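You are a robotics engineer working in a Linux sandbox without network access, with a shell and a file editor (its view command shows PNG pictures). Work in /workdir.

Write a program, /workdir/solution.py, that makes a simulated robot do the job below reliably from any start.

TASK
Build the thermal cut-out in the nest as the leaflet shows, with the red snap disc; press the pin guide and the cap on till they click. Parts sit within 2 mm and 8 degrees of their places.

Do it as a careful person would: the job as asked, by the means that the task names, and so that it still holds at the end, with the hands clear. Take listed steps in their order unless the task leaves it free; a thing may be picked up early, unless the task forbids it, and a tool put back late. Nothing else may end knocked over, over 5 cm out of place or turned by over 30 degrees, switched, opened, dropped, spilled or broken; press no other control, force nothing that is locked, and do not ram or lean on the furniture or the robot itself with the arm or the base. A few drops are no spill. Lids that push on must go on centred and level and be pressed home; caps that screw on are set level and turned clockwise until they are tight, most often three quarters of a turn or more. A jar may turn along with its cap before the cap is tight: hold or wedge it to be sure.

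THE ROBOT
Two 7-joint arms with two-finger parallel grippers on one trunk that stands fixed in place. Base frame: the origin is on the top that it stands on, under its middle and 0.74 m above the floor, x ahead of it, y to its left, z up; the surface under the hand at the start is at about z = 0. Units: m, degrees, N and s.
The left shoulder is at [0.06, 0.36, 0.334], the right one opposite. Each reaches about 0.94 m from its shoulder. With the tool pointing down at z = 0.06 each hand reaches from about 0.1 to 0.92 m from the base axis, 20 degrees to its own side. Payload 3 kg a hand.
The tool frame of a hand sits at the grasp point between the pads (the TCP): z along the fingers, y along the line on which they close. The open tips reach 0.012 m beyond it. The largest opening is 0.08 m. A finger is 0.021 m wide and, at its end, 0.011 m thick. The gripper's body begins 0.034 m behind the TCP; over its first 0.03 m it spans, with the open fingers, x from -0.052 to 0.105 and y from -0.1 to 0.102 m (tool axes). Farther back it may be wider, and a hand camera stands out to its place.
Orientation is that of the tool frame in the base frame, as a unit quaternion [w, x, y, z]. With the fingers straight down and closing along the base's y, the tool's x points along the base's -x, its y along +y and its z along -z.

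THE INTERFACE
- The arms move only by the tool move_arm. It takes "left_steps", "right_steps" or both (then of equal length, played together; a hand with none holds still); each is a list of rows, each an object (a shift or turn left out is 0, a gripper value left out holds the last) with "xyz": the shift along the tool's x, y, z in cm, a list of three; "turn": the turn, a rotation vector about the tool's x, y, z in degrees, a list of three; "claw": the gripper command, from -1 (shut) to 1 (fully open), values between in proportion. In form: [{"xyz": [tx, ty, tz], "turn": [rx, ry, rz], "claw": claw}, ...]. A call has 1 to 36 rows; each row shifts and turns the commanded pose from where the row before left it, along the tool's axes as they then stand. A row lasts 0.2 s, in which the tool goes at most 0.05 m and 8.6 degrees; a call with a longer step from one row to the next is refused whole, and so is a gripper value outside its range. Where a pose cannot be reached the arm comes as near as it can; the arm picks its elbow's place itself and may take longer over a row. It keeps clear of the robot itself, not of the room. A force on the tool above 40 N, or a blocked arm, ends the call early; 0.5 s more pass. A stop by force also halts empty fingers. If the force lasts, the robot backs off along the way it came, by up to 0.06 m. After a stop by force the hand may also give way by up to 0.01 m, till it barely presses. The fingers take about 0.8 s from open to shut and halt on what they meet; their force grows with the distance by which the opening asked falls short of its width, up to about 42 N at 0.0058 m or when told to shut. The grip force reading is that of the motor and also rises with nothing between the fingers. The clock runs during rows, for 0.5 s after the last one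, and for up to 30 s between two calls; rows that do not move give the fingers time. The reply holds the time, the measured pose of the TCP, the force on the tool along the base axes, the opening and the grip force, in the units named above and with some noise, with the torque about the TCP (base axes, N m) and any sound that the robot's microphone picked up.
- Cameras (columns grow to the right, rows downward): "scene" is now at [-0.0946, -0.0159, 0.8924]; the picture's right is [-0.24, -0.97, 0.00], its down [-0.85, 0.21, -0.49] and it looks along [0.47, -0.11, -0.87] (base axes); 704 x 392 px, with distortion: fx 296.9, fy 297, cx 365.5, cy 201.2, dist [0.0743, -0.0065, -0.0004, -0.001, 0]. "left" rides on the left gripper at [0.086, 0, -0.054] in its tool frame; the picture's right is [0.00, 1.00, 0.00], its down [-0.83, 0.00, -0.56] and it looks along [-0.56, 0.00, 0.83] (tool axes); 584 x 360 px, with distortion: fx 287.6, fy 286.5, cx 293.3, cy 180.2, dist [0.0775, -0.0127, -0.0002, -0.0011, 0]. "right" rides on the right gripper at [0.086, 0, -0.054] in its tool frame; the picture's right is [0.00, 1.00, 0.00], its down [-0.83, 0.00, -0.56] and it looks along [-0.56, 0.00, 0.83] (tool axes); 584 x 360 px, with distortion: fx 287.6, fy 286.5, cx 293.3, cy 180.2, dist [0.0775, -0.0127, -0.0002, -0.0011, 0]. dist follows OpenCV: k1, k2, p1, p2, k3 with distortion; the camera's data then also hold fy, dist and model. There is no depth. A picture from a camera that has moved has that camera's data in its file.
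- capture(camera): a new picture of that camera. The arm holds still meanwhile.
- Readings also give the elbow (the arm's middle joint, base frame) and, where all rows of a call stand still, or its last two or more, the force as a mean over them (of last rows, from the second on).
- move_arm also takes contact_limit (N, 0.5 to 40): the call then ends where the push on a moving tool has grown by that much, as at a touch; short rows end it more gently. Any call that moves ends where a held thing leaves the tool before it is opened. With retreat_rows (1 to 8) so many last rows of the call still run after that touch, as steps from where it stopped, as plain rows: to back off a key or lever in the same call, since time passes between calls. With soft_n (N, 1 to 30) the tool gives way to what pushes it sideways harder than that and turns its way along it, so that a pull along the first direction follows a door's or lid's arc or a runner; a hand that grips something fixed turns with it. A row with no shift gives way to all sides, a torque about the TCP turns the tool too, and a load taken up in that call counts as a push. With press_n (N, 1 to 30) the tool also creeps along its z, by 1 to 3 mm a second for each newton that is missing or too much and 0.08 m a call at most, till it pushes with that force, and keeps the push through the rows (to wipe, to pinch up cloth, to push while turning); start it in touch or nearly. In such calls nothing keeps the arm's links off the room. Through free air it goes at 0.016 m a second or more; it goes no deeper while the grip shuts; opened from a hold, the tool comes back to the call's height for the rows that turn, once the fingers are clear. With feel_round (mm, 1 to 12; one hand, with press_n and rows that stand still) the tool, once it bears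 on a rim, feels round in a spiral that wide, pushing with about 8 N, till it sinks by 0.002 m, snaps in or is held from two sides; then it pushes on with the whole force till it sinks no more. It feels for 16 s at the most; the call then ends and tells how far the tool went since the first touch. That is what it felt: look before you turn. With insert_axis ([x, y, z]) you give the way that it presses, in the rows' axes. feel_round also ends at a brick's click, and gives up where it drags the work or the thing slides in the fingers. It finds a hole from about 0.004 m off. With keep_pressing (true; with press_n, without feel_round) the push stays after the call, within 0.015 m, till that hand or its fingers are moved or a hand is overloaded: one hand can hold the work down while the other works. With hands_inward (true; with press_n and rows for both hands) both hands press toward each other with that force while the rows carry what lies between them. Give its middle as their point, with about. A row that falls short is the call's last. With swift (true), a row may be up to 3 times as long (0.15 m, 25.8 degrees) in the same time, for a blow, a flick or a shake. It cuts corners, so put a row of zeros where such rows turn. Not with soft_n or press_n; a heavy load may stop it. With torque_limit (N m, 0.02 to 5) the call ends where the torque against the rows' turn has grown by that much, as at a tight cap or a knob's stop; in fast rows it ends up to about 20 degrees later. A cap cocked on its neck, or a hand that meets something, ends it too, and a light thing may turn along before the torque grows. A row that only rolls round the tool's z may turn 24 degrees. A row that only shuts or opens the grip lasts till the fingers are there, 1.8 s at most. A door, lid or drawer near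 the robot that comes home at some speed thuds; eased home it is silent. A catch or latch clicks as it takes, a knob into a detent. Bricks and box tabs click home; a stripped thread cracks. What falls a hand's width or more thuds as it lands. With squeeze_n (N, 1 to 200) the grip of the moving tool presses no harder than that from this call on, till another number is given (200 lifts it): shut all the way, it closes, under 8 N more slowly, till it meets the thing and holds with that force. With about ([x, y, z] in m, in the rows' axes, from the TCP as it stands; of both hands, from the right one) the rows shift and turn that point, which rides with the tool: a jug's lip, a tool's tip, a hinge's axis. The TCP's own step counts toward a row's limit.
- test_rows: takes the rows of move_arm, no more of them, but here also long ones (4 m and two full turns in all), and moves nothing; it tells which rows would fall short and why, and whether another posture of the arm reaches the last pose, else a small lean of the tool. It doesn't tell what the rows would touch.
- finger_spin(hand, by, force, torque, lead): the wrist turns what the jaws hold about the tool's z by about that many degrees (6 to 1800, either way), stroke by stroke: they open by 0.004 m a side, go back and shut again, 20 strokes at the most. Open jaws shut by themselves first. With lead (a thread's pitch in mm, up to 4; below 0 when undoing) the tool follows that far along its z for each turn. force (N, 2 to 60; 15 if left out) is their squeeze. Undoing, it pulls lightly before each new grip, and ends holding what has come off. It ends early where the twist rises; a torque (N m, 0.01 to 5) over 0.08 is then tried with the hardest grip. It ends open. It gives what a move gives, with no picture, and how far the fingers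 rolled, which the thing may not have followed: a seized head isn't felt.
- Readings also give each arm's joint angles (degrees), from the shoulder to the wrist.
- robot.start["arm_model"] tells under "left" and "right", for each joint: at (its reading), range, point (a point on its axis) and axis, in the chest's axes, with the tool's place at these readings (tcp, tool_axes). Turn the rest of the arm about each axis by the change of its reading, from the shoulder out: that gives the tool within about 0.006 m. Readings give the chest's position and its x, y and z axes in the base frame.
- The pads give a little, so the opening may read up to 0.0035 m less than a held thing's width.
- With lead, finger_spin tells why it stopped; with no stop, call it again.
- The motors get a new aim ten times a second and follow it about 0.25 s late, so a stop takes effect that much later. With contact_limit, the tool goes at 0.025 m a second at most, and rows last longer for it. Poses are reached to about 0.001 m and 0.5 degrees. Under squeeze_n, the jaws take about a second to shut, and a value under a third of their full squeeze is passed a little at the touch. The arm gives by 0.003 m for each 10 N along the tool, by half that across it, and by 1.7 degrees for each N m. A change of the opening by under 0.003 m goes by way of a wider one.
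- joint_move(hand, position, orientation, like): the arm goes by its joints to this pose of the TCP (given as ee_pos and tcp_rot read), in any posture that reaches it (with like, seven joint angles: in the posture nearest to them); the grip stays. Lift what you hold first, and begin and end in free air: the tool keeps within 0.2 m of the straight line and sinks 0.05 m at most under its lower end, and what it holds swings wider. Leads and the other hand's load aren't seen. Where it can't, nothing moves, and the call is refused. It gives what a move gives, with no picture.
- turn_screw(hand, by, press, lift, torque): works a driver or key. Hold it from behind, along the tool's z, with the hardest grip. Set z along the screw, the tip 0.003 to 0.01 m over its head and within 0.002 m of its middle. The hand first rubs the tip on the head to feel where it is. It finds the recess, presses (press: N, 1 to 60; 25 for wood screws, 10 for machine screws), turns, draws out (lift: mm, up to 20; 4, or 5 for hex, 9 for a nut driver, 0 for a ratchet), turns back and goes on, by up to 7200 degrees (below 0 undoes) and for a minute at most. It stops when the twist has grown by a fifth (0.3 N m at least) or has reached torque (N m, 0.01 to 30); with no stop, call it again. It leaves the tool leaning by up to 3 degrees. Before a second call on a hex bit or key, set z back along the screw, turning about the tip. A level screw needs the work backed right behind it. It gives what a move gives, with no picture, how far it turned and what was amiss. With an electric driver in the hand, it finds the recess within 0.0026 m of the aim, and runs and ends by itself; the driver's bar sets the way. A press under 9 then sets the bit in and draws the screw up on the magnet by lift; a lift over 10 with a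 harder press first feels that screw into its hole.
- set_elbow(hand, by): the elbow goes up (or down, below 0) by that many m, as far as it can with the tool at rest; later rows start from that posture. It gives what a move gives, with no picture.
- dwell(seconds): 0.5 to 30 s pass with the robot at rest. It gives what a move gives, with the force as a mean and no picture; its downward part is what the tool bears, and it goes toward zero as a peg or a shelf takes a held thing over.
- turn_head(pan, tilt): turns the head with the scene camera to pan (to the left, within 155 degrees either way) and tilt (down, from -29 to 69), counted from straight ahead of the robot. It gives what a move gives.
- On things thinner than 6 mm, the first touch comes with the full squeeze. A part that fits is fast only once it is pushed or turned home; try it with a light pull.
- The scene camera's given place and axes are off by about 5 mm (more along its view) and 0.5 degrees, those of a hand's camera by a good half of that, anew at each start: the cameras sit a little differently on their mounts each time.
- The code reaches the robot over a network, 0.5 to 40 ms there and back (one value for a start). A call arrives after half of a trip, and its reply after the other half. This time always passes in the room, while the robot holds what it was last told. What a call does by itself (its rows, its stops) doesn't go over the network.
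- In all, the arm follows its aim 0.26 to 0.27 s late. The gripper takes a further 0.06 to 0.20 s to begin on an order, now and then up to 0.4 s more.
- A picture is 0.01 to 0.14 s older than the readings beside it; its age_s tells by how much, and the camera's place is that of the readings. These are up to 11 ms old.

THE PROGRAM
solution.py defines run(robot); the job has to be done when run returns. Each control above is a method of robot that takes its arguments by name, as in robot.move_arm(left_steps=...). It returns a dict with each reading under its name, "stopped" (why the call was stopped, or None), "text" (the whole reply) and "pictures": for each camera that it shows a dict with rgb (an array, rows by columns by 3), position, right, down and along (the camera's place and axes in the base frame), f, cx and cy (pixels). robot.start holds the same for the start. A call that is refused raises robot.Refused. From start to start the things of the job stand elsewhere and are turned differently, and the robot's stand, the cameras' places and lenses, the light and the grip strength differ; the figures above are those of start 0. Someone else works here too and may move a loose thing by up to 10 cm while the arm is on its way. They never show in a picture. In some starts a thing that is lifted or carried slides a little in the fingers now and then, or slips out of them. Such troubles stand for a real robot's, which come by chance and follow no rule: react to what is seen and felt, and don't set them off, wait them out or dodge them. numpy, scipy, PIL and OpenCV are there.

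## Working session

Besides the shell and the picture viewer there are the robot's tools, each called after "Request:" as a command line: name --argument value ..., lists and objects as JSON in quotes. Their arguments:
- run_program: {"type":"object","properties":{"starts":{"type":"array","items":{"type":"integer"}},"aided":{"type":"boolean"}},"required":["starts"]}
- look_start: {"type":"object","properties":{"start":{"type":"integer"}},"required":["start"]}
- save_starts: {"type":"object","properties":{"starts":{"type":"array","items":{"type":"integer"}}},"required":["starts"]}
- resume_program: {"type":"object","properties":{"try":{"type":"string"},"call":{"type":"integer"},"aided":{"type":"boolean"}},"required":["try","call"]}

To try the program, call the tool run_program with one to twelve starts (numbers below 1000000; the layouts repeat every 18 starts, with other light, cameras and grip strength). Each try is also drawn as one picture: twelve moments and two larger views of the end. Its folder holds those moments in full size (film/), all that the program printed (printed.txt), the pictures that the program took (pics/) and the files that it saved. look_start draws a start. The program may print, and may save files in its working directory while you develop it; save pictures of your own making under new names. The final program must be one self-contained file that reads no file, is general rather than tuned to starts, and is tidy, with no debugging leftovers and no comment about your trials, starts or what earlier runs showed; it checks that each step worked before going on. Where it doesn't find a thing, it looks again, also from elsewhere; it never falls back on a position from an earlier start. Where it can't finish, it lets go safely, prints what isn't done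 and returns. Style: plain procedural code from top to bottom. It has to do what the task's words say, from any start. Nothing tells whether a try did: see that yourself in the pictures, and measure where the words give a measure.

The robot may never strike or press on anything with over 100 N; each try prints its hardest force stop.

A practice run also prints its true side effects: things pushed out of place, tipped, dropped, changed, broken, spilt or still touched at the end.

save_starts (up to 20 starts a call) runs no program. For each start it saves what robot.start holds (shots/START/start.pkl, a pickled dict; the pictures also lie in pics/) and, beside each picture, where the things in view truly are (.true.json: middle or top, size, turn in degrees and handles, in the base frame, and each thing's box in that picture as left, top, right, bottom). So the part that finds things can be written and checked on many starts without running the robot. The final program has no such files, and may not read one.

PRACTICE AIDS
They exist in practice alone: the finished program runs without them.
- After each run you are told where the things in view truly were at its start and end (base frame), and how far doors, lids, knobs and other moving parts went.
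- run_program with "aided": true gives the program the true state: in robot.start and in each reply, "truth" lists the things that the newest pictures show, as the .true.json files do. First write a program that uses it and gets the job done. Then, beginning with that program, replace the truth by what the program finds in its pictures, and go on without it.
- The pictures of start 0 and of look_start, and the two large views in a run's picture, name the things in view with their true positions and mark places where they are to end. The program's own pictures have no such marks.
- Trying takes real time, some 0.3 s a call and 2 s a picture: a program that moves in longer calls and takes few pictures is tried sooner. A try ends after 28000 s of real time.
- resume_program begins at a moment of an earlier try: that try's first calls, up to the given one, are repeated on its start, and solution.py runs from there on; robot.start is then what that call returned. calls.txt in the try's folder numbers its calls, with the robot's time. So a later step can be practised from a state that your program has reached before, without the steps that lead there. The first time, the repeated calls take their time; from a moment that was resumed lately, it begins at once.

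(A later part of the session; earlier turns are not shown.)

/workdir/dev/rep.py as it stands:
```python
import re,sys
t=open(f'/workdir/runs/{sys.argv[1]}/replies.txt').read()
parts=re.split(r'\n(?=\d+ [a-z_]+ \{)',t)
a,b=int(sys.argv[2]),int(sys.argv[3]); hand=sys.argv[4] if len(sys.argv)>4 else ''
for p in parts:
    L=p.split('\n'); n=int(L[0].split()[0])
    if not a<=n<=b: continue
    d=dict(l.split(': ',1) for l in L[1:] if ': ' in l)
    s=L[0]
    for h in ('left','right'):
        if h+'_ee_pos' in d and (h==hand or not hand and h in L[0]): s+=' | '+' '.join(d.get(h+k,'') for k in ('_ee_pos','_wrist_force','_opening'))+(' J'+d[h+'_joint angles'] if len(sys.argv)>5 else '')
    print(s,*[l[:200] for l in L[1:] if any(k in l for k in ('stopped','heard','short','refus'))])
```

```bash
cd /workdir; awk -F'[][ ]' '$2>=578 && $2<=715' runs/049_start181/log.txt | cut -c1-200; python3 dev/rep.py 049_start181 604 624 | cut -c1-230
```

```text
[580 626s 535w] plan cap left [ 267.52 -106.77   15.1  -105.      0.  ] cost 0.80
[585 632s 537w]    seen cap [ 267.86 -107.      0.     -0.      0.  ] moved 0.41 score 0.52 0.52
[590 636s 539w] hover cap [ 267.56 -107.32    0.     -0.      0.  ] [-0.3  -0.31  0.    0.    0.    0.  ] 0.62
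[593 638s 540w]    settled 2 [-0.39  0.16  0.4   0.05 -0.25  0.05]
[597 643s 541w]    settled 2 [-0.2   0.11 -0.6   0.02  0.16  0.21]
[598 644s 541w] gripped cap opening 39.80 [ 0.17 -0.21  0.7  -0.02 -0.16  0.11]
[603 648s 544w] held cap opening 39.80 sag 0.00 0.56
[603 648s 544w]    truth cap [ 0.14  0.76 -0.5 ] tilt 0 yaw 0.00
[603 648s 544w] carrier [-1.07  0.03  0.    0.    0.    0.02] 0.49
[604 650s 545w]    settled 0 [ 0.33  0.26 -0.3   0.    0.    0.07]
[605 652s 546w] lowered [0. 0.] [ 1.1   0.49 -4.8  -0.    0.   -0.16] [0.2, 0.7, 0.7]
[606 653s 546w] lowered [0. 0.] [ 1.01  0.51 -4.8  -0.    0.   -0.16] [-0.5, 0.1, 0.6]
[617 668s 551w]    settled 3 [ 0.39 -0.82  1.2   0.23  0.12  0.06]
[620 671s 552w]    settled 1 [-0.46  0.48 -0.7  -0.16 -0.03 -0.1 ]
[621 674s 553w] pressed cap right 15 [-0.69 -1.49 -4.1   0.23  0.12 -0.15] [-0.9, -2.1, 13.8] False
[640 694s 569w] RECOVER cap [249.4   10.49] 4 [250.87  13.24  46.07 -35.56   9.08] [ 0.13 -0.09  0.99] 0.55
[644 708s 573w] untwist right [-71.2, 0.0, 126.5, 117.4, 0.0, 63.1, 55.1]
[645 709s 573w] joint move right [-71.2, 0.2, 126.5, 117.5, 0.0, 62.8, 55.2]
[646 714s 574w]    now [52.5, -19.1, 2.2, 128.9, 0.6, 70.1, 54.6]
[648 716s 575w] joint move right [28.3, -55.1, -32.1, 153.2, -26.1, 78.6, 13.8]
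[649 718s 575w]    now [-16.0, -46.7, 4.1, 155.1, 3.0, 71.3, -14.1]
[651 718s 582w] plan aside cap right [250.6   14.05  56.42  69.44   0.  ] to [300.   130.09   0.   -35.56   0.  ] cost 7.34
[656 730s 584w]    settled 1 [ 0.44  0.48  0.15  0.07 -0.09 -0.06]
[658 733s 585w]    settled 0 [-0.22  0.41  0.38  0.07 -0.09 -0.06]
[659 735s 585w] gripped cap opening 39.70 [ 0.69 -0.58 -0.38 -0.07  0.09  0.06]
[663 741s 588w] set down cap [-0.87 -0.48  0.12 -0.07 -0.12 -0.39]
[667 744s 590w] plan cap right [300.   130.09  15.1   99.44   0.  ] cost 0.48
[672 750s 592w]    seen cap [299.24 131.05   0.   -35.56   0.  ] moved 1.23 score 0.55 0.52
[677 753s 594w] hover cap [299.09 132.31   0.   -35.56   0.  ] [-0.85  0.94  0.    0.    0.    0.  ] 0.65
[678 754s 594w]    settled 0 [-0.14 -0.42  0.5  -0.01  0.16 -0.04]
[683 760s 595w]    settled 3 [ 0.36 -0.44 -0.1  -0.01  0.16 -0.11]
[684 761s 596w] gripped cap opening 39.70 [-0.36  0.44  0.1   0.01 -0.16  0.04]
[689 765s 598w] held cap opening 39.70 sag 0.00 0.58
[689 765s 598w]    truth cap [ 0.75 -1.7   0.6 ] tilt 0 yaw 0.01
[689 765s 599w] carrier [-0.34 -0.46  0.    0.    0.    0.07] 0.69
[694 770s 601w]    settled 4 [-0.33 -0.18 -0.2  -0.01 -0.    0.26]
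[695 772s 602w] lowered [0. 0.] [ 0.39 -0.11 -4.6   0.01  0.   -0.1 ] [0.3, 0.0, 0.6]
[696 774s 602w] lowered [0. 0.] [ 0.37 -0.01 -4.5   0.01  0.   -0.1 ] [-0.8, -0.6, 1.3]
[702 779s 604w]    settled 0 [-0.78 -0.87  0.5   0.    0.   -0.09]
[708 785s 605w]    settled 4 [-0.11  0.29 -1.    0.    0.   -0.09]
[709 788s 607w]    sound: heard snap
[709 788s 607w] pressed cap right 15 [-0.03 -1.49  0.    0.    0.    0.25] [-1.2, -4.9, 15.0] True
[713 792s 608w] placed cap [249.99  11.86  42.   -30.11   0.  ] [-0.23  0.61  0.    0.    0.    0.  ] 0.76
[715 795s 609w] end
604 move_arm {'left_steps': 1} | [0.2491, 0.0104, 0.0671] [0.3, 0.8, 0.1] 0.0398
605 move_arm {'left_steps': 9, 'contact_limit': 3} | [0.2502, 0.0116, 0.0612] [0.2, 0.7, 0.7] 0.0398 stopped in row 9 (left hand): the force on the tool changed by as much as was asked; the commanded pose now lies on the row's lin
606 move_arm {'left_steps': 3, 'contact_limit': 4} | [0.2502, 0.0115, 0.0612] [-0.5, 0.1, 0.6] 0.0398 stopped in row 3 (left hand): the force on the tool changed by as much as was asked; the commanded pose now lies on the row's li
607 move_arm {'left_steps': 3, 'squeeze_n': 200} | [0.2502, 0.0115, 0.0611] [-0.2, 0.0, -0.8] 0.0467
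608 move_arm {'left_steps': 3} | [0.2491, 0.0119, 0.0914] [-0.1, -0.3, 1.1] 0.0467
609 test_rows {'left_steps': 2}
610 move_arm {'left_steps': 14} | [0.3594, 0.4205, 0.3575] [1.0, 0.4, -0.1] 0.0467
611 move_arm {'right_steps': 3, 'squeeze_n': 200} | [0.3596, -0.418, 0.3621] [1.0, -0.1, 0.4] 0.0221
612 test_rows {'right_steps': 2}
613 move_arm {'right_steps': 14} | [0.2495, 0.0121, 0.0878] [0.6, 1.3, 0.7] 0.0221
614 move_arm {'right_steps': 1} | [0.2493, 0.011, 0.0856] [-0.9, -0.5, 0.8] 0.0221
615 move_arm {'right_steps': 2} | [0.2507, 0.0103, 0.0883] [-0.3, -0.1, -0.1] 0.0221
616 move_arm {'right_steps': 2} | [0.2508, 0.0101, 0.0887] [0.5, -0.2, 0.5] 0.0221
617 move_arm {'right_steps': 2} | [0.2485, 0.0106, 0.0894] [0.4, 0.6, 0.0] 0.0221
618 move_arm {'right_steps': 5, 'contact_limit': 3} | [0.2487, 0.0097, 0.0745] [0.2, 0.7, -0.4] 0.0221
619 move_arm {'right_steps': 1} | [0.2485, 0.0097, 0.0736] [-0.1, 0.9, 0.6] 0.0221
620 move_arm {'right_steps': 2} | [0.25, 0.0102, 0.0725] [0.0, 0.0, -0.9] 0.0221
621 move_arm {'right_steps': 12, 'press_n': 15} | [0.2506, 0.0116, 0.0703] [-0.9, -2.1, 13.8] 0.0224
622 move_arm {'right_steps': 2} | [0.2499, 0.0106, 0.0858] [0.1, 0.1, -0.1] 0.0222
623 move_arm {'right_steps': 3, 'squeeze_n': 200} | [0.25, 0.011, 0.0857] [-0.3, 0.1, -0.3] 0.0796
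624 move_arm {'right_steps': 3, 'squeeze_n': 200} | [0.25, 0.011, 0.0857] [-0.4, 0.1, -0.3] 0.0796
```

```bash
cd /workdir; ls; ls dev; cat dev/b.sh dev/build.sh; wc -l dev/p*.py solution.py; cp solution.py dev/sol_049.py
```

```text
__pycache__
dev
m1.png
m2.png
m3.png
o1.txt
o2.txt
o3.txt
ov.py
ov0.png
ov1.png
ov2.png
pics
r1.pkl
r2.pkl
runs
shots
solution.py
start0
b.sh
base.py
bd.sh
build.sh
crop.py
drop_dev.py
e1.py
e10.py
e11.py
e12.py
e13.py
e14.py
e2.py
e3.py
e4.py
e5.py
e6.py
e7.py
e8.py
e9.py
endtruth.py
fitdim.py
fk.py
flip_dev.py
mont.py
notes_dev.py
off.py
off2.py
p0_head.py
p1_vision.py
p2_find.py
p2b_fallen.py
p3_robot.py
p4_calib.py
p4_routes.py
p5_task.py
rep.py
rep2.py
sol_014.py
sol_018.py
sol_034.py
sol_040.py
sum.py
t1.py
t10.py
t11.py
t12.py
t13.py
t14.py
t15.py
t16.py
t17.py
t18.py
t19.py
t2.py
t20.py
t21.py
t22.py
t23.py
t24.py
t25.py
t26.py
t27.py
t28.py
t29.py
t3.py
t30.py
t31.py
t32.py
t33.py
t34.py
t35.py
t3b.py
t4.py
t5.py
t6.py
t7.py
t8.py
t9.py
tries.py
#!/bin/bash
/workdir/dev/build.sh p0_head.py p1_vision.py p2_find.py p2b_fallen.py p3_robot.py p4_routes.py p5_task.py
#!/bin/bash
# usage: build.sh part...   (dev build with notes)
cd /workdir/dev; cat "$@" notes_dev.py > ../solution.py; python3 -m py_compile ../solution.py
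   138 dev/p0_head.py
   191 dev/p1_vision.py
   236 dev/p2_find.py
   102 dev/p2b_fallen.py
   132 dev/p3_robot.py
    21 dev/p4_calib.py
   272 dev/p4_routes.py
   616 dev/p5_task.py
  1744 solution.py
  3452 total
```

```bash
cd /workdir; cat dev/p0_head.py dev/p1_vision.py
```

```text
"""Assemble the thermal cut-out in its nest.

Order: ceramic body, two terminal blocks, contact bridge, pin guide, red snap disc, sensing cap.
Lengths are in mm and angles in degrees; a pose is a 4 x 4 matrix in the robot's base frame.
"""
import itertools

import cv2
import numpy as np
from scipy.spatial.transform import Rotation


# ---------------------------------------------------------------- geometry

def frame(position=(0, 0, 0), yaw=0.0):
    """A level pose."""
    return motion([*position, 0, 0, yaw])


def motion(step):
    """The pose given by a shift and a rotation vector."""
    pose = np.eye(4)
    pose[:3, :3] = Rotation.from_rotvec(step[3:6], degrees=True).as_matrix()
    pose[:3, 3] = step[:3]
    return pose


def difference(start, end):
    """Shift and rotation vector from one pose to another, in the axes of the first."""
    step = invert(start) @ end
    return np.r_[step[:3, 3], Rotation.from_matrix(step[:3, :3]).as_rotvec(degrees=True)]


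def invert(pose):
    return np.linalg.inv(pose)


def apply(pose, points):
    return np.asarray(points, float) @ pose[:3, :3].T + pose[:3, 3]


def shifted(pose, shift):
    """The pose moved along the base axes."""
    return frame(shift) @ pose


def yaw_of(pose):
    return np.degrees(np.arctan2(-pose[0, 1], pose[1, 1]))


def heading_of(pose):
    """The yaw of a pose that may be tipped, taken from the more level of its x and y axes."""
    return yaw_of(pose) if abs(pose[2, 1]) <= abs(pose[2, 0]) else yaw_of(pose @ frame(yaw=90)) - 90


def wrap(angle, period=360.0):
    return (angle + period / 2) % period - period / 2


def apart(pose, other):
    """Distance between two poses across the table."""
    return np.linalg.norm(pose[:2, 3] - other[:2, 3])


# ---------------------------------------------------------------- shapes of the parts

def box(x0, x1, y0, y1, z0, z1, solid=True):
    return solid, 'box', (min(x0, x1), max(x0, x1), min(y0, y1), max(y0, y1), z0, z1)


def cylinder(x, y, radius, z0, z1, solid=True):
    return solid, 'cylinder', (x, y, radius, z0, z1)


def half_body(s):
    return [box(-22.9, 22.9, s * 13.1, s * 19.9, 6, 18), box(-6.8, 6.8, s * 5.9, s * 12.6, 6, 15.7),
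            box(17.1, 22.9, s * 4.7, s * 13.1, 6, 18), box(-17.1, -22.9, s * 4.7, s * 13.1, 6, 18),
            cylinder(s * 18.5, s * 16.1, 1.9, 18, 20.5)]


SHAPES = {
    'nest': [box(-55, 55, -40, 40, 0, 21), box(-34.8, 34.8, -20.8, 20.8, 16, 21, False)],
    'body': [box(-33.9, 33.9, -19.9, 19.9, 0, 6)] + half_body(1) + half_body(-1),
    'terminal': [box(2.1, 11.9, -5.9, 5.9, 0, 12), box(-5, 2.1, -4, 4, 0, 8),
                 box(-11.8, -5, -5.9, 5.9, 0, 6), cylinder(7, 0, 3.4, 12, 14)],
    'bridge': [box(-15.9, 15.9, -4.9, 4.9, 0, 2.9), cylinder(0, 0, 3.9, 2.9, 12.8)],
    'guide': [box(-22.9, 22.9, -19.9, 19.9, 0, 8), cylinder(0, 0, 18.3, 8, 12.5),
              cylinder(0, 0, 15.5, 8, 12.5, False), cylinder(0, 0, 4.9, 0, 8, False),
              cylinder(18.5, 16.2, 2.6, 0, 8, False), cylinder(-18.5, -16.2, 2.6, 0, 8, False)],
    'disc': [cylinder(0, 0, 15, 0, 8), cylinder(0, 0, 10.4, 7, 8, False)],
    'cap': [cylinder(0, 0, 20.6, 0, 10.9), cylinder(0, 0, 19.2, 0, 12.1)],
}
SHAPES['spare disc'] = SHAPES['disc']

# The turn after which a part looks the same again; 0 for a round one.
PERIOD = {'nest': 180, 'body': 180, 'terminal': 360, 'bridge': 180, 'guide': 180,
          'disc': 0, 'cap': 0, 'spare disc': 0}


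def inside(shape, points):
    x, y, z = points[..., 0], points[..., 1], points[..., 2]
    result = np.zeros(x.shape, bool)
    for solid, form, d in shape:
        hit = (z > d[-2]) & (z < d[-1])
        if form == 'box':
            hit &= (x > d[0]) & (x < d[1]) & (y > d[2]) & (y < d[3])
        else:
            hit &= (x - d[0]) ** 2 + (y - d[1]) ** 2 < d[2] ** 2
        result = result | hit if solid else result & ~hit
    return result


def creases(shape):
    """Points about 1 mm apart on the sharp edges of a shape, with the edges' directions."""
    axes, rows = np.eye(3), []
    for _, form, d in shape:
        if form == 'cylinder':
            angle = np.linspace(0, 2 * np.pi, 2 * int(3.2 * d[2]), endpoint=False)
            out = np.c_[np.cos(angle), np.sin(angle), 0 * angle]
            for z in d[3:]:
                rows.append(np.c_[out * d[2] + [d[0], d[1], z], np.cross(axes[2], out), out, 0 * out + axes[2]])
            continue
        limits = np.reshape(d, (3, 2))
        for a, b, c in ((0, 1, 2), (1, 2, 0), (2, 0, 1)):
            count = int(limits[a, 1] - limits[a, 0] - 1)
            for i, j in ((0, 0), (0, 1), (1, 0), (1, 1)):
                points = np.zeros((max(count, 0), 3))
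                points[:, a] = limits[a].mean() + np.arange(len(points)) - (count - 1) / 2
                points[:, b], points[:, c] = limits[b, i], limits[c, j]
                rows.append(np.c_[points, np.tile(axes[[a, b, c]].ravel(), (len(points), 1))])
    rows = np.vstack(rows)
    filled = sum(inside(shape, rows[:, :3] + i * rows[:, 6:9] + j * rows[:, 9:]).astype(int)
                 for i in (-0.15, 0.15) for j in (-0.15, 0.15))
    return rows[filled % 2 == 1, :6]


EDGES = {kind: creases(shape) for kind, shape in SHAPES.items()}


# ---------------------------------------------------------------- pictures and edge fitting

def camera_pose(picture):
    pose = frame(1000 * np.asarray(picture['position']))
    pose[:3, :3] = Rotation.from_matrix(np.c_[picture['right'], picture['down'], picture['along']]).as_matrix()
    return pose


def make_view(picture, camera):
    """A picture together with its camera's pose and lens."""
    return {'image': cv2.GaussianBlur(picture['rgb'].astype(np.float32), (0, 0), 0.7), 'camera': camera,
            'focal': np.array([picture['f'], picture.get('fy', picture['f'])]),
            'centre': np.array([picture['cx'], picture['cy']]),
            'distortion': picture.get('dist', np.zeros(5)), 'blockers': [], 'maps': {}}


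def project(view, points, camera=None):
    local = apply(invert(view['camera'] if camera is None else camera), points)
    x, y = (np.clip(local[..., i] / np.maximum(local[..., 2], 1.0), -1.6, 1.6) for i in (0, 1))
    k1, k2, p1, p2, k3 = view['distortion']
    r2 = x * x + y * y
    gain = 1 + r2 * (k1 + r2 * (k2 + r2 * k3))
    bent = np.stack([x * gain + 2 * p1 * x * y + p2 * (r2 + 2 * x * x),
                     y * gain + p1 * (r2 + 2 * y * y) + 2 * p2 * x * y], -1)
    return bent * view['focal'] + view['centre']


def in_picture(view, pixels, border=4):
    size = np.array(view['image'].shape[1::-1])
    return ((pixels >= border) & (pixels < size - 1 - border)).all(-1)


def sample(image, pixels):
    """Interpolated values of an image at a two-dimensional array of places."""
    pixels = pixels.astype(np.float32)
    return cv2.remap(image, pixels[..., 0], pixels[..., 1], cv2.INTER_LINEAR, borderMode=cv2.BORDER_REPLICATE)


def hidden(view, points, blockers):
    """Which points have one of the (shape, pose) pairs between them and the camera."""
    rays = view['camera'][:3, 3] - points
    rays /= np.linalg.norm(rays, axis=1)[:, None]
    result = np.zeros(len(points), bool)
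    for shape, pose in blockers:
        back = invert(pose)
        steps = np.r_[np.arange(0.5, 12, 0.8), np.arange(12, 64, 2.0)]
        result |= inside(shape, apply(back, points)[:, None] + (rays @ pose[:3, :3])[:, None] * steps[:, None]).any(1)
    return result


def behind_fingers(view, points):
    """Which points the camera cannot see because of its own hand's fingers."""
    eye = apply(invert(view['tool']), view['camera'][:3, 3])
    rays = apply(invert(view['tool']), points) - eye
    rays[np.abs(rays) < 1e-6] = 1e-6
    result = np.zeros(points.shape[:-1], bool)
    for low, high in view['fingers']:
        a, b = (low - eye) / rays, (high - eye) / rays
        enter, leave = np.minimum(a, b).max(-1), np.maximum(a, b).min(-1)
        result |= (enter < leave) & (enter < 1)
    return result


def visible_edges(view, kind, pose, stride=1):
    """The visible edge points of a part (in its own frame), their pixels and the edges' normals there."""
    edges = EDGES[kind][::stride]
    points = apply(pose, edges[:, :3])
    pixels = project(view, points)
    keep = in_picture(view, pixels) & ~behind_fingers(view, points)
    keep[keep] = ~hidden(view, points[keep], [(SHAPES[kind], pose)] + view['blockers'])
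    edges, pixels = edges[keep], pixels[keep]
    along = project(view, apply(pose, edges[:, :3] + 0.1 * edges[:, 3:])) - pixels
    along /= np.linalg.norm(along, axis=1)[:, None] + 1e-9
    return edges[:, :3], pixels, np.c_[-along[:, 1], along[:, 0]]


def millimetres_per_pixel(view, pose):
    return np.linalg.norm(view['camera'][:3, 3] - pose[:3, 3]) / view['focal'][0]


def edge_maps(view, blur):
    """How clearly each pixel lies on an edge, for eight directions of the edge's normal."""
    if blur not in view['maps']:
        image = np.log(view['image'] + 20)
        if blur > 1:
            image = cv2.GaussianBlur(image, (0, 0), 0.5 * blur)
        gx, gy = (cv2.Sobel(image, cv2.CV_32F, *order) * blur / 8 for order in ((1, 0), (0, 1)))
        xx, xy, yy = (gx * gx).sum(2), (gx * gy).sum(2), (gy * gy).sum(2)
        across = [np.sqrt(np.maximum(np.cos(a) ** 2 * xx + np.sin(2 * a) * xy + np.sin(a) ** 2 * yy, 0))
                  for a in np.arange(8) * np.pi / 8]
        across = np.array(across, np.float32)
        strength = np.maximum(across - np.roll(across, 4, axis=0), 0)
        view['maps'][blur] = strength / (strength + 0.06)
    return view['maps'][blur]


def search(view, kind, pose, reach, turn, keep=3):
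    """The best matches for a part within a reach and a turn of the given pose, on a grid."""
    scale = millimetres_per_pixel(view, pose)
    blur = int(np.clip(round(1.0 / scale), 1, 3))
    maps, step = edge_maps(view, blur), scale * blur
    line = np.arange(-np.ceil(reach / step), np.ceil(reach / step) + 1) * step
    shifts = np.stack(np.meshgrid(line, line), -1).reshape(-1, 2)
    radius = np.linalg.norm(EDGES[kind][:, :2], axis=1).max()
    turn = min(turn, PERIOD[kind] / 2)
    yaws = np.linspace(-turn, turn, 1 + 2 * int(np.ceil(np.radians(turn) * radius / (1.6 * step))))
    found = []
    for yaw in yaws:
        turned = pose @ frame(yaw=yaw)
        points, pixels, normals = visible_edges(view, kind, turned, 1 + len(EDGES[kind]) // 320)
        if len(points) < 15:
            continue
        points = apply(turned, points)
        slope = np.stack([project(view, points + axis) - pixels for axis in np.eye(3)[:2]])
        places = np.rint(pixels + np.tensordot(shifts, slope, 1)).astype(int)
        direction = np.rint(np.arctan2(normals[:, 1], normals[:, 0]) / (np.pi / 8)).astype(int) % 8
        scores = maps[direction, places[..., 1].clip(0, maps.shape[1] - 1),
                      places[..., 0].clip(0, maps.shape[2] - 1)].mean(1)
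        found.append((scores.max(), yaw, shifted(turned, [*shifts[scores.argmax()], 0])))
    best = []
    for score, yaw, candidate in sorted(found, key=lambda f: -f[0]):
        if len(best) < keep and score > 0.7 * max(f[0] for f in found) and all(abs(wrap(yaw - other, PERIOD[kind])) > 20 for other, _ in best):
            best.append((yaw, candidate))
    return [candidate for _, candidate in best]


def match_edges(view, kind, pose, reach):
    """Pairs the model's visible edge points with the picture's edges within a reach in pixels."""
    points, pixels, normals = visible_edges(view, kind, pose)
    if len(points) == 0:
        return points, pixels, normals, np.zeros(0), np.zeros(0)
    steps = np.arange(-reach - 1, reach + 1.01, 0.25)
    lines = pixels[:, None] + steps[:, None] * normals[:, None]
    along = np.c_[normals[:, 1], -normals[:, 0]][:, None]
    profiles = [sample(view['image'], lines + k * along) for k in (-1, 0, 1)]
    profile = sum(profiles) / 3
    slope = np.linalg.norm(profile[:, 6:] - profile[:, :-6], axis=2)
    sideways = np.linalg.norm(profiles[2] - profiles[0], axis=2)[:, 3:-3]
    contrast = np.maximum(slope - 0.5 * sideways, 0) / (profile[:, 3:-3].mean(2) + 20)
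    peaks = (slope[:, 1:-1] >= slope[:, :-2]) & (slope[:, 1:-1] > slope[:, 2:])
    merit = peaks * np.sqrt(contrast[:, 1:-1]) * np.exp(-0.5 * (steps[4:-4] / (0.6 * reach)) ** 2)
    row, best = np.arange(len(points)), merit.argmax(1) + 1
    before, peak, after = slope[row, best - 1], slope[row, best], slope[row, best + 1]
    offset = steps[best + 3] + 0.25 * np.clip((before - after) / (2 * (before - 2 * peak + after) - 1e-9), -0.5, 0.5)
    weight = (merit.max(1) > 0) * contrast[row, best] ** 2 / (contrast[row, best] ** 2 + 0.08 ** 2)
    return points, pixels + offset[:, None] * normals, normals, weight, offset


def robust_step(residuals, weights, sigmas, so_far, width):
    """One Gauss-Newton step that discounts outliers; sigmas tell how far each unknown may be from its start."""
    size = len(sigmas)
    base = residuals(np.zeros(size))
    slope = np.stack([(residuals(0.01 * axis) - base) / 0.01 for axis in np.eye(size)], 1)
    prior, step = np.diag(1 / np.square(sigmas)), np.zeros(size)
    for _ in range(6):
        trust = weights / (1 + ((base + slope @ step) / width) ** 2)
        step = -np.linalg.solve(slope.T @ (slope * trust[:, None]) + prior, slope.T @ (trust * base) + prior @ so_far)
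    return step


def edge_score(view, kind, pose):
    """The share of a part's visible edges that the picture bears out at this pose."""
    _, _, _, weight, offset = match_edges(view, kind, pose, 2)
    return float(np.sum(weight * np.exp(-0.5 * (offset / 0.8) ** 2)) / max(len(weight), 30))


def refine(view, kind, pose, sigmas=None, reaches=(4, 3, 2, 2)):
    """Fits a part's pose to the picture's edges. By default the part stays level at its height."""
    if sigmas is None:
        sigmas = (20, 20, 0, 0, 0, 20 if PERIOD[kind] else 0)
    free = np.eye(6)[np.flatnonzero(sigmas)]
    total = np.zeros(len(free))
    for reach in reaches:
        points, targets, normals, weights, _ = match_edges(view, kind, pose, reach)
        if weights.sum() < 5:
            break

        def residuals(step):
            return ((project(view, apply(pose @ motion(step @ free), points)) - targets) * normals).sum(1)

        step = robust_step(residuals, weights, free @ sigmas, total, 0.25 * reach)
        pose, total = pose @ motion(step @ free), total + step
    return pose, edge_score(view, kind, pose)


def locate(view, kind, pose, reach, turn):
    """Pose and score of the best fit of a level part near the given pose."""
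    fits = [refine(view, kind, start) for start in search(view, kind, pose, reach, turn)]
    return max(fits, key=lambda fit: fit[1], default=(pose, 0.0))
```

```bash
cd /workdir; cat dev/p2_find.py dev/p2b_fallen.py
```

```text
# ---------------------------------------------------------------- finding things on the table

CELL = 2.0
GRID = np.stack(np.meshgrid(np.arange(-40, 640, CELL), np.arange(-520, 620, CELL), indexing='ij'), -1)
ARM_FEET = {'left': np.array([60.0, 360.0]), 'right': np.array([60.0, -360.0])}
LEAFLET_WIDTH, LEAFLET_HEIGHT, LEAFLET_DEPTH, LEAFLET_LEAN = 420.0, 265.0, 193.0, 0.36


def ring(radius, z, count=12):
    angle = np.arange(count) * 2 * np.pi / count
    return np.c_[radius * np.cos(angle), radius * np.sin(angle), np.full(count, float(z))]


# Points on the upper faces where a part shows its own colour.
COLOUR_SPOTS = {
    'nest': [(x, y, 21) for x in (-45, 45) for y in (-25, 0, 25)],
    'body': [(x, y, 18) for x in (-10, 0, 10) for y in (-16.5, 16.5)],
    'terminal': [(-8.5, -3, 6), (-8.5, 0, 6), (-8.5, 3, 6), (-3, 0, 8), (4, -4, 12), (4, 4, 12), (10, -4, 12), (10, 4, 12)],
    'bridge': [(x, y, 2.9) for x in (-13, -10, 10, 13) for y in (-2, 2)],
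    'guide': [(x, y, 8) for x in (-20, 20) for y in (-8, 8)] + list(ring(10, 8, 4)),
    'disc': ring(12.7, 8), 'spare disc': ring(12.7, 8), 'cap': ring(12, 12.1),
}


def tints(image):
    """Red over green, green over blue and brightness, each as a logarithm."""
    level = np.log(image + 8)
    return np.stack([level[..., 0] - level[..., 1], level[..., 1] - level[..., 2], level.mean(-1)], -1)


def has_colour(kind, tint):
    """Whether tints, taken relative to the table's, suit a kind of part."""
    red, yellow, light = np.moveaxis(tint, -1, 0)
    if kind == 'nest':
        return (red + yellow < -0.09) & (red + yellow > -0.5)
    if kind == 'body':
        return (light > 0.1) & (red + yellow > 0.07) & (red + yellow < 0.45)
    if kind == 'terminal':
        return (yellow > 0.2) & (red < 0.62 * yellow)
    if kind == 'bridge':
        return (yellow > 0.2) & (red > 0.5 * yellow) & (red < 1.6 * yellow)
    if kind == 'disc':
        return (red > 0.35) & (yellow < 0.45 * red)
    if kind == 'spare disc':
        return (red < -0.1) & (yellow < -0.25)
    grey = (np.abs(red) < 0.15) & (np.abs(yellow) < 0.15)
    return grey & (light < -0.15 if kind == 'guide' else light > -0.25)


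def flatten(view, z):
    """The picture laid onto the table's grid at a height, and the cells that it covers."""
    points = np.concatenate([GRID, np.full(GRID.shape[:2] + (1,), float(z))], -1)
    pixels = project(view, points)
    return sample(view['image'], pixels), in_picture(view, pixels, 1) & ~behind_fingers(view, points)


def table_tint(views):
    """The table's tints as one camera sees them."""
    cells = []
    for view in views:
        image, covered = flatten(view, 0)
        cells.append(tints(image[covered & (GRID[..., 0] < 420) & (np.abs(GRID[..., 1]) < 300)]))
    return np.median(np.vstack(cells), 0)


def find_leaflet(views):
    """Pose of the middle of the leaflet's front foot, the long bright step across the table; None if unseen."""
    steps = np.zeros(GRID.shape[:2], np.float32)
    for view in views:
        image, covered = flatten(view, 0)
        light = cv2.blur(tints(image)[..., 2], (3, 3))
        step = np.roll(light, -3, 0) - np.roll(light, 3, 0)
        valid = np.roll(covered, -4, 0) & np.roll(covered, 4, 0) & (GRID[..., 0] > 300) & (GRID[..., 0] < 625)
        steps = np.maximum(steps, valid * np.clip(step / 0.3, 0, 1))
    steps = cv2.blur(steps.astype(np.float32), (1, 3))
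    best = (0.55, None)
    for yaw in np.arange(-25, 25.1, 1.0):
        turned = apply(frame(yaw=yaw), np.dstack([GRID, 0 * steps]))[..., :2]
        cells = (turned - GRID[0, 0]) / CELL
        lines = cv2.remap(steps, *np.moveaxis(cells[..., ::-1].astype(np.float32), -1, 0), cv2.INTER_LINEAR)
        lines = cv2.blur(lines, (int(LEAFLET_WIDTH / CELL), 1), borderType=cv2.BORDER_CONSTANT)
        peak = np.unravel_index(lines.argmax(), lines.shape)
        if lines[peak] > best[0]:
            best = (lines[peak], frame([*turned[peak], 0], yaw))
    return best[1]


def covered_by_fixtures(view, leaflet, points):
    """Which points on the table lie behind the leaflet, an arm's foot or the mast, seen from the camera."""
    eye = view['camera'][:3, 3]
    result = np.zeros(points.shape[:-1], bool)
    for (x, y), radius, height in [(foot, 72, 330) for foot in ARM_FEET.values()] + [((0, 0), 42, 110)]:
        for z in np.arange(0, min(height, eye[2] - 20), 30.0):
            crossing = points[..., :2] + (eye[:2] - points[..., :2]) * z / eye[2]
            result |= np.linalg.norm(crossing - (x, y), axis=-1) < radius
    if leaflet is not None:
        eye, local = apply(invert(leaflet), eye), apply(invert(leaflet), points)
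        depth, eye_depth = local[..., 0] - LEAFLET_LEAN * local[..., 2], eye[0] - LEAFLET_LEAN * eye[2]
        share = np.clip(depth / np.maximum(depth - eye_depth, 1e-6), 0, 1)
        across = local[..., 1] + share * (eye[1] - local[..., 1])
        result |= (depth > -4) & (np.abs(across) < LEAFLET_WIDTH / 2 + 8)
    return result


def roundness(image, radius):
    """For each cell of a flattened picture, how clearly a circle of this radius lies around it."""
    level = np.log(image.mean(2) + 20)
    gx, gy = cv2.Sobel(level, cv2.CV_32F, 0, 1) / 8, cv2.Sobel(level, cv2.CV_32F, 1, 0) / 8
    total = np.zeros(level.shape, np.float32)
    for x, y, _ in ring(1.0, 0, 32):
        strength = np.maximum(np.abs(gx * x + gy * y) - np.abs(gy * x - gx * y), 0)
        shift = -int(round(x * radius / CELL)), -int(round(y * radius / CELL))
        total += np.roll(strength / (strength + 0.03), shift, (0, 1))
    return total / 32


def likely_places(view, kind, image, allowed):
    """Places on the table where the colours, or the round outline, suggest a part of this kind."""
    tint = tints(image) - view['table']
    if kind == 'guide':
        tint[..., 2] = np.log((image.mean(2) + 8) / (cv2.medianBlur(image.mean(2).astype(np.uint8), 45) + 8.0))
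    mask = has_colour(kind, tint).astype(np.float32)
    size = {'nest': 80, 'body': 40, 'guide': 40, 'cap': 30, 'disc': 28, 'spare disc': 28}.get(kind, 20)
    inner = cv2.GaussianBlur(mask, (0, 0), 0.35 * size / CELL)
    if kind == 'cap':
        merit = (roundness(image, 20.4) - 0.2) * (inner > 0.7)
    else:
        merit = inner - cv2.GaussianBlur(mask, (0, 0), size / CELL)
    width = int(size / CELL) | 1
    peaks = allowed & (merit > 0.1) & (merit >= cv2.dilate(merit, np.ones((width, width))))
    if kind in ('terminal', 'bridge'):
        warm = (tint[..., 0] + tint[..., 1] > 0.35).astype(np.float32)
        peaks &= cv2.blur(warm, (21, 21)) < 0.4
    return GRID[peaks][np.argsort(-merit[peaks])][:6 if kind in ('terminal', 'bridge') else 3]


def colour_score(view, kind, pose):
    """The share of a part's visible colour spots that have its colour."""
    spots = apply(pose, COLOUR_SPOTS[kind])
    pixels = project(view, spots)
    seen = in_picture(view, pixels, 1) & ~behind_fingers(view, spots)
    seen &= ~hidden(view, spots + pose[:3, 2] * 0.3, [(SHAPES[kind], pose)] + view['blockers'])
    colours = sample(view['image'], pixels[None])[0][seen]
    fits = has_colour(kind, tints(colours) - view['table'])
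    if kind == 'body' or kind in ('terminal', 'bridge') and fits.any():
        fits |= colours.max(1) > 235
    return float(fits.mean()) if seen.any() else 0.0


def alone_score(view, kind, pose):
    """The share of a line round the part's outline in the picture that shows bare table."""
    outline = cv2.convexHull(project(view, apply(pose, EDGES[kind][:, :3])).astype(np.float32))[:, 0]
    scale = millimetres_per_pixel(view, pose)
    corner = np.floor(outline.min(0) - 10 / scale - 4)
    mask = np.full(np.ceil(outline.max(0) + 10 / scale + 4 - corner).astype(int)[::-1], 1, np.uint8)
    cv2.fillConvexPoly(mask, np.rint(outline - corner).astype(np.int32), 0)
    distance = cv2.distanceTransform(mask, cv2.DIST_L2, 3)
    pixels = np.argwhere(np.abs(distance - 2 / scale - 1.5) < 0.6)[:, ::-1] + corner
    tint = tints(sample(view['image'], pixels[None])[0]) - view['table']
    return float(np.mean((tint[:, 0] < 0.14) & (tint[:, 1] < 0.18)))


def plain_score(view, pose):
    """The share of the cap's face that is free of edges."""
    spots = apply(pose, np.vstack([ring(radius, 12.1, 3 * radius) for radius in (4, 8, 12, 15)]))
    edges = sample(edge_maps(view, 1).max(0), project(view, spots)[None])
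    return float(np.mean(edges < 0.4))


def dome_evidence(view, pose):
    """Above 0 if the red disc has its metal dome on the side that this pose says; its other face is red all over."""
    middle = apply(pose, [[(0, 0, 4)]])
    red = has_colour('disc', tints(sample(view['image'], project(view, middle))) - view['table']).item()
    return pose[:3, 2] @ (view['camera'][:3, 3] - middle.ravel()) * (-1 if red else 1)


def credibility(view, kind, pose, score):
    """The edge score of a part on the table, lessened where colours or surroundings don't suit it."""
    if kind == 'disc' and dome_evidence(view, pose) < 0:
        return 0.0
    score *= min(1.0, 0.25 + colour_score(view, kind, pose)) * min(1.0, 0.15 + alone_score(view, kind, pose))
    return score * plain_score(view, pose) if kind == 'cap' else score


def find_parts(view, kinds, leaflet, near=None, reach=None):
    """The upright parts of these kinds that a picture shows on the table, as (kind, pose, score)."""
    image, covered = flatten(view, 9)
    allowed = cv2.erode(covered.astype(np.uint8), np.ones((11, 11))) > 0
    allowed &= ~covered_by_fixtures(view, leaflet, np.dstack([GRID, 0 * allowed]))
    if near is not None:
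        allowed &= np.linalg.norm(GRID - near[:2, 3], axis=-1) < reach
    found = []
    for kind in kinds:
        for place in likely_places(view, kind, image, allowed):
            pose, score = locate(view, kind, frame([*place, 0]), 24 if kind in ('nest', 'body') else 11, 180)
            whole = in_picture(view, project(view, apply(pose, EDGES[kind][:, :3]))).mean()
            score = credibility(view, kind, pose, score)
            if score > 0.3 and whole > 0.85:
                found.append((kind, pose, score))
    return found


def merge_sightings(sightings, views, leaflet):
    """One entry for each thing, the most credible first. Pictures that should show it and don't count against it."""
    things = []
    for kind, pose, score in sorted(sightings, key=lambda s: -s[2]):
        same = [t for t in things if t['kind'] == kind and apart(t['pose'], pose) < 14]
        if same:
            same[0]['scores'].append(score)
        else:
            things.append({'kind': kind, 'pose': pose, 'scores': [score]})
    for thing in things:
        around = apply(thing['pose'], ring(60 if thing['kind'] == 'nest' else 25, 9))
        chances = sum(bool((in_picture(view, project(view, around)) & ~behind_fingers(view, around)
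                            & ~covered_by_fixtures(view, leaflet, around)).all()) for view in views)
        thing['credit'] = (sum(thing['scores']) + 0.4) / (max(chances, len(thing['scores'])) + 1)
    return sorted(things, key=lambda t: -t['credit'])


def find_clutter(views, leaflet, things):
    """Table cells that hold coloured things which are no parts of this job."""
    coloured, plain = np.zeros((2,) + GRID.shape[:2], bool)
    for view in views:
        image, covered = flatten(view, 10)
        covered &= ~covered_by_fixtures(view, leaflet, np.dstack([GRID, 0 * covered]))
        tint = tints(image) - view['table']
        strong = cv2.morphologyEx((tint[..., 0] + tint[..., 1] > 0.4).astype(np.uint8), cv2.MORPH_OPEN, np.ones((3, 3)))
        coloured |= covered & (strong > 0)
        plain |= covered & (cv2.dilate(strong, np.ones((9, 9))) == 0)
    cells = GRID[::2, ::2][(coloured & ~plain)[::2, ::2]]
    for thing in things:
        radius = np.linalg.norm(EDGES[thing['kind']][:, :2], axis=1).max()
        cells = cells[np.linalg.norm(cells - thing['pose'][:2, 3], axis=1) > radius + 16]
    return cells



# ---------------------------------------------------------------- finding a part that has fallen

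TIPS_OVER = ('terminal', 'bridge', 'disc')
CHANCE = np.random.default_rng(0)


def filling(kind):
    """Points spread through the solid of a part."""
    points = CHANCE.uniform(EDGES[kind][:, :3].min(0), EDGES[kind][:, :3].max(0), (20000, 3))
    return points[inside(SHAPES[kind], points)]


FILLING = {kind: filling(kind) for kind in SHAPES}
MIDDLE = {kind: points.mean(0).round() for kind, points in FILLING.items()}


def relief(things):
    """The height of each of the table's cells with these things standing on it."""
    heights = np.zeros(GRID.shape[:2])
    for thing in things:
        near = np.linalg.norm(GRID - thing['pose'][:2, 3], axis=-1) < 70
        for z in np.arange(1.0, 60.0):
            points = apply(invert(thing['pose']), np.c_[GRID[near], np.full(near.sum(), z - 0.5)])
            heights[near] = np.maximum(heights[near], z * inside(SHAPES[thing['kind']], points))
    return heights


def turn_points(turns, points):
    """The points under each of many rotations."""
    return np.swapaxes(turns @ points.T, 1, 2)


def jolted(turns, sizes):
    """The rotations, each turned further at random by about these angles round the base axes."""
    return Rotation.from_rotvec(CHANCE.normal(size=(len(turns), 3)) * sizes, degrees=True).as_matrix() @ turns


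def resting_heights(kind, places, turns, heights):
    """How high a part's middle lies over each place when the part, turned thus, touches the relief."""
    edges = EDGES[kind][::3, :3]
    points = turn_points(turns, (edges if kind in TIPS_OVER else edges[edges[:, 2] < 1]) - MIDDLE[kind])
    cells = np.rint((points[..., :2] + places[:, None] - GRID[0, 0]) / CELL).astype(int)
    cells = cells.clip(0, np.array(heights.shape) - 1)
    return (heights[cells[..., 0], cells[..., 1]] - points[..., 2]).max(1)


def lay_down(kind, places, heights):
    """Rotations in which a part could lie at these places: it tilts till its middle is as low as can be."""
    rolls = CHANCE.choice((0, 0, 90, -90, 180) if kind in TIPS_OVER else (0,), len(places))
    turns = Rotation.from_euler('xz', np.c_[rolls, CHANCE.uniform(0, 360, len(places))], degrees=True).as_matrix()
    lowest = resting_heights(kind, places, turns, heights)
    for size in np.geomspace(15, 2, 30):
        tilted = jolted(turns, (size, size, 0))
        height = resting_heights(kind, places, tilted, heights)
        turns[height < lowest], lowest = tilted[height < lowest], np.minimum(height, lowest)
    return turns


def pixel_indices(view, points):
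    """Row and column of each point, kept within the picture."""
    pixels = np.rint(project(view, points)).astype(int).clip(0, np.array(view['image'].shape[1::-1]) - 1)
    return pixels[..., 1], pixels[..., 0]


def rough_fits(view, mask, kind, middles, turns, blur):
    """For many poses of a part, how well its edges meet the picture's and how much of it lies on its own colour."""
    edges = EDGES[kind][::1 + len(EDGES[kind]) // 130]
    rays = np.einsum('nji,nj->ni', turns, view['camera'][:3, 3] - middles)
    rays /= np.linalg.norm(rays, axis=1)[:, None]
    seen = ~np.any([inside(SHAPES[kind], edges[:, :3] + step * rays[:, None]) for step in (0.7, 4, 9)], 0)
    points = middles[:, None] + turn_points(turns, edges[:, :3] - MIDDLE[kind])
    along = project(view, points + turn_points(turns, edges[:, 3:])) - project(view, points)
    direction = np.rint(np.arctan2(along[..., 0], -along[..., 1]) / (np.pi / 8)).astype(int) % 8
    strength = edge_maps(view, blur)[(direction, *pixel_indices(view, points))]
    colour = mask[pixel_indices(view, middles[:, None] + turn_points(turns, FILLING[kind][:60] - MIDDLE[kind]))]
    return (strength * seen).sum(1) / seen.sum(1), colour.mean(1)


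def find_fallen(views, kind, spot, things):
    """Pose and score of a part that lies anyhow near a spot, on the table or on one of the things.
    Many poses in which it could have come to rest are tried, and the best of them are varied in ever smaller steps."""
    heights = relief(things)
    masks = [has_colour(kind, tints(view['image']) - view['table']).astype(np.float32) for view in views]
    near = np.linalg.norm(GRID - spot, axis=-1) < 95
    middles = np.c_[GRID[near], cv2.blur(heights, (7, 7))[near] + MIDDLE[kind][2]]
    odds = np.mean([cv2.blur(mask, (15, 15))[pixel_indices(view, middles)] for view, mask in zip(views, masks)], 0) ** 4
    places = CHANCE.choice(GRID[near], 6000, p=(odds + 1e-6) / (odds + 1e-6).sum())
    turns = lay_down(kind, places, heights)
    for blur, size in ((4, 2.0), (3, 1.5), (3, 1.0), (2, 0.7), (2, 0.5), (1, 0.3), (1, 0)):
        middles = np.c_[places, resting_heights(kind, places, turns, heights)]
        edge, colour = np.mean([rough_fits(view, mask, kind, middles, turns, blur) for view, mask in zip(views, masks)], 0)
        scores = edge * (0.2 + 0.8 * colour)
        best = np.repeat(np.argsort(-scores)[:100], 20)
        places = places[best] + CHANCE.normal(size=(len(best), 2)) * size
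        turns = jolted(turns[best], 4 * size)
    pose = frame(middles[best[0]] - turns[0] @ MIDDLE[kind])
    pose[:3, :3] = turns[0]
    if kind == 'disc' and sum(dome_evidence(view, pose) for view in views) < 0:
        pose = pose @ motion([0, 0, 8, 180, 0, 0])
    return pose, np.median([edge_score(view, kind, pose) for view in views]) * min(1.0, 0.4 + colour[best[0]])
```

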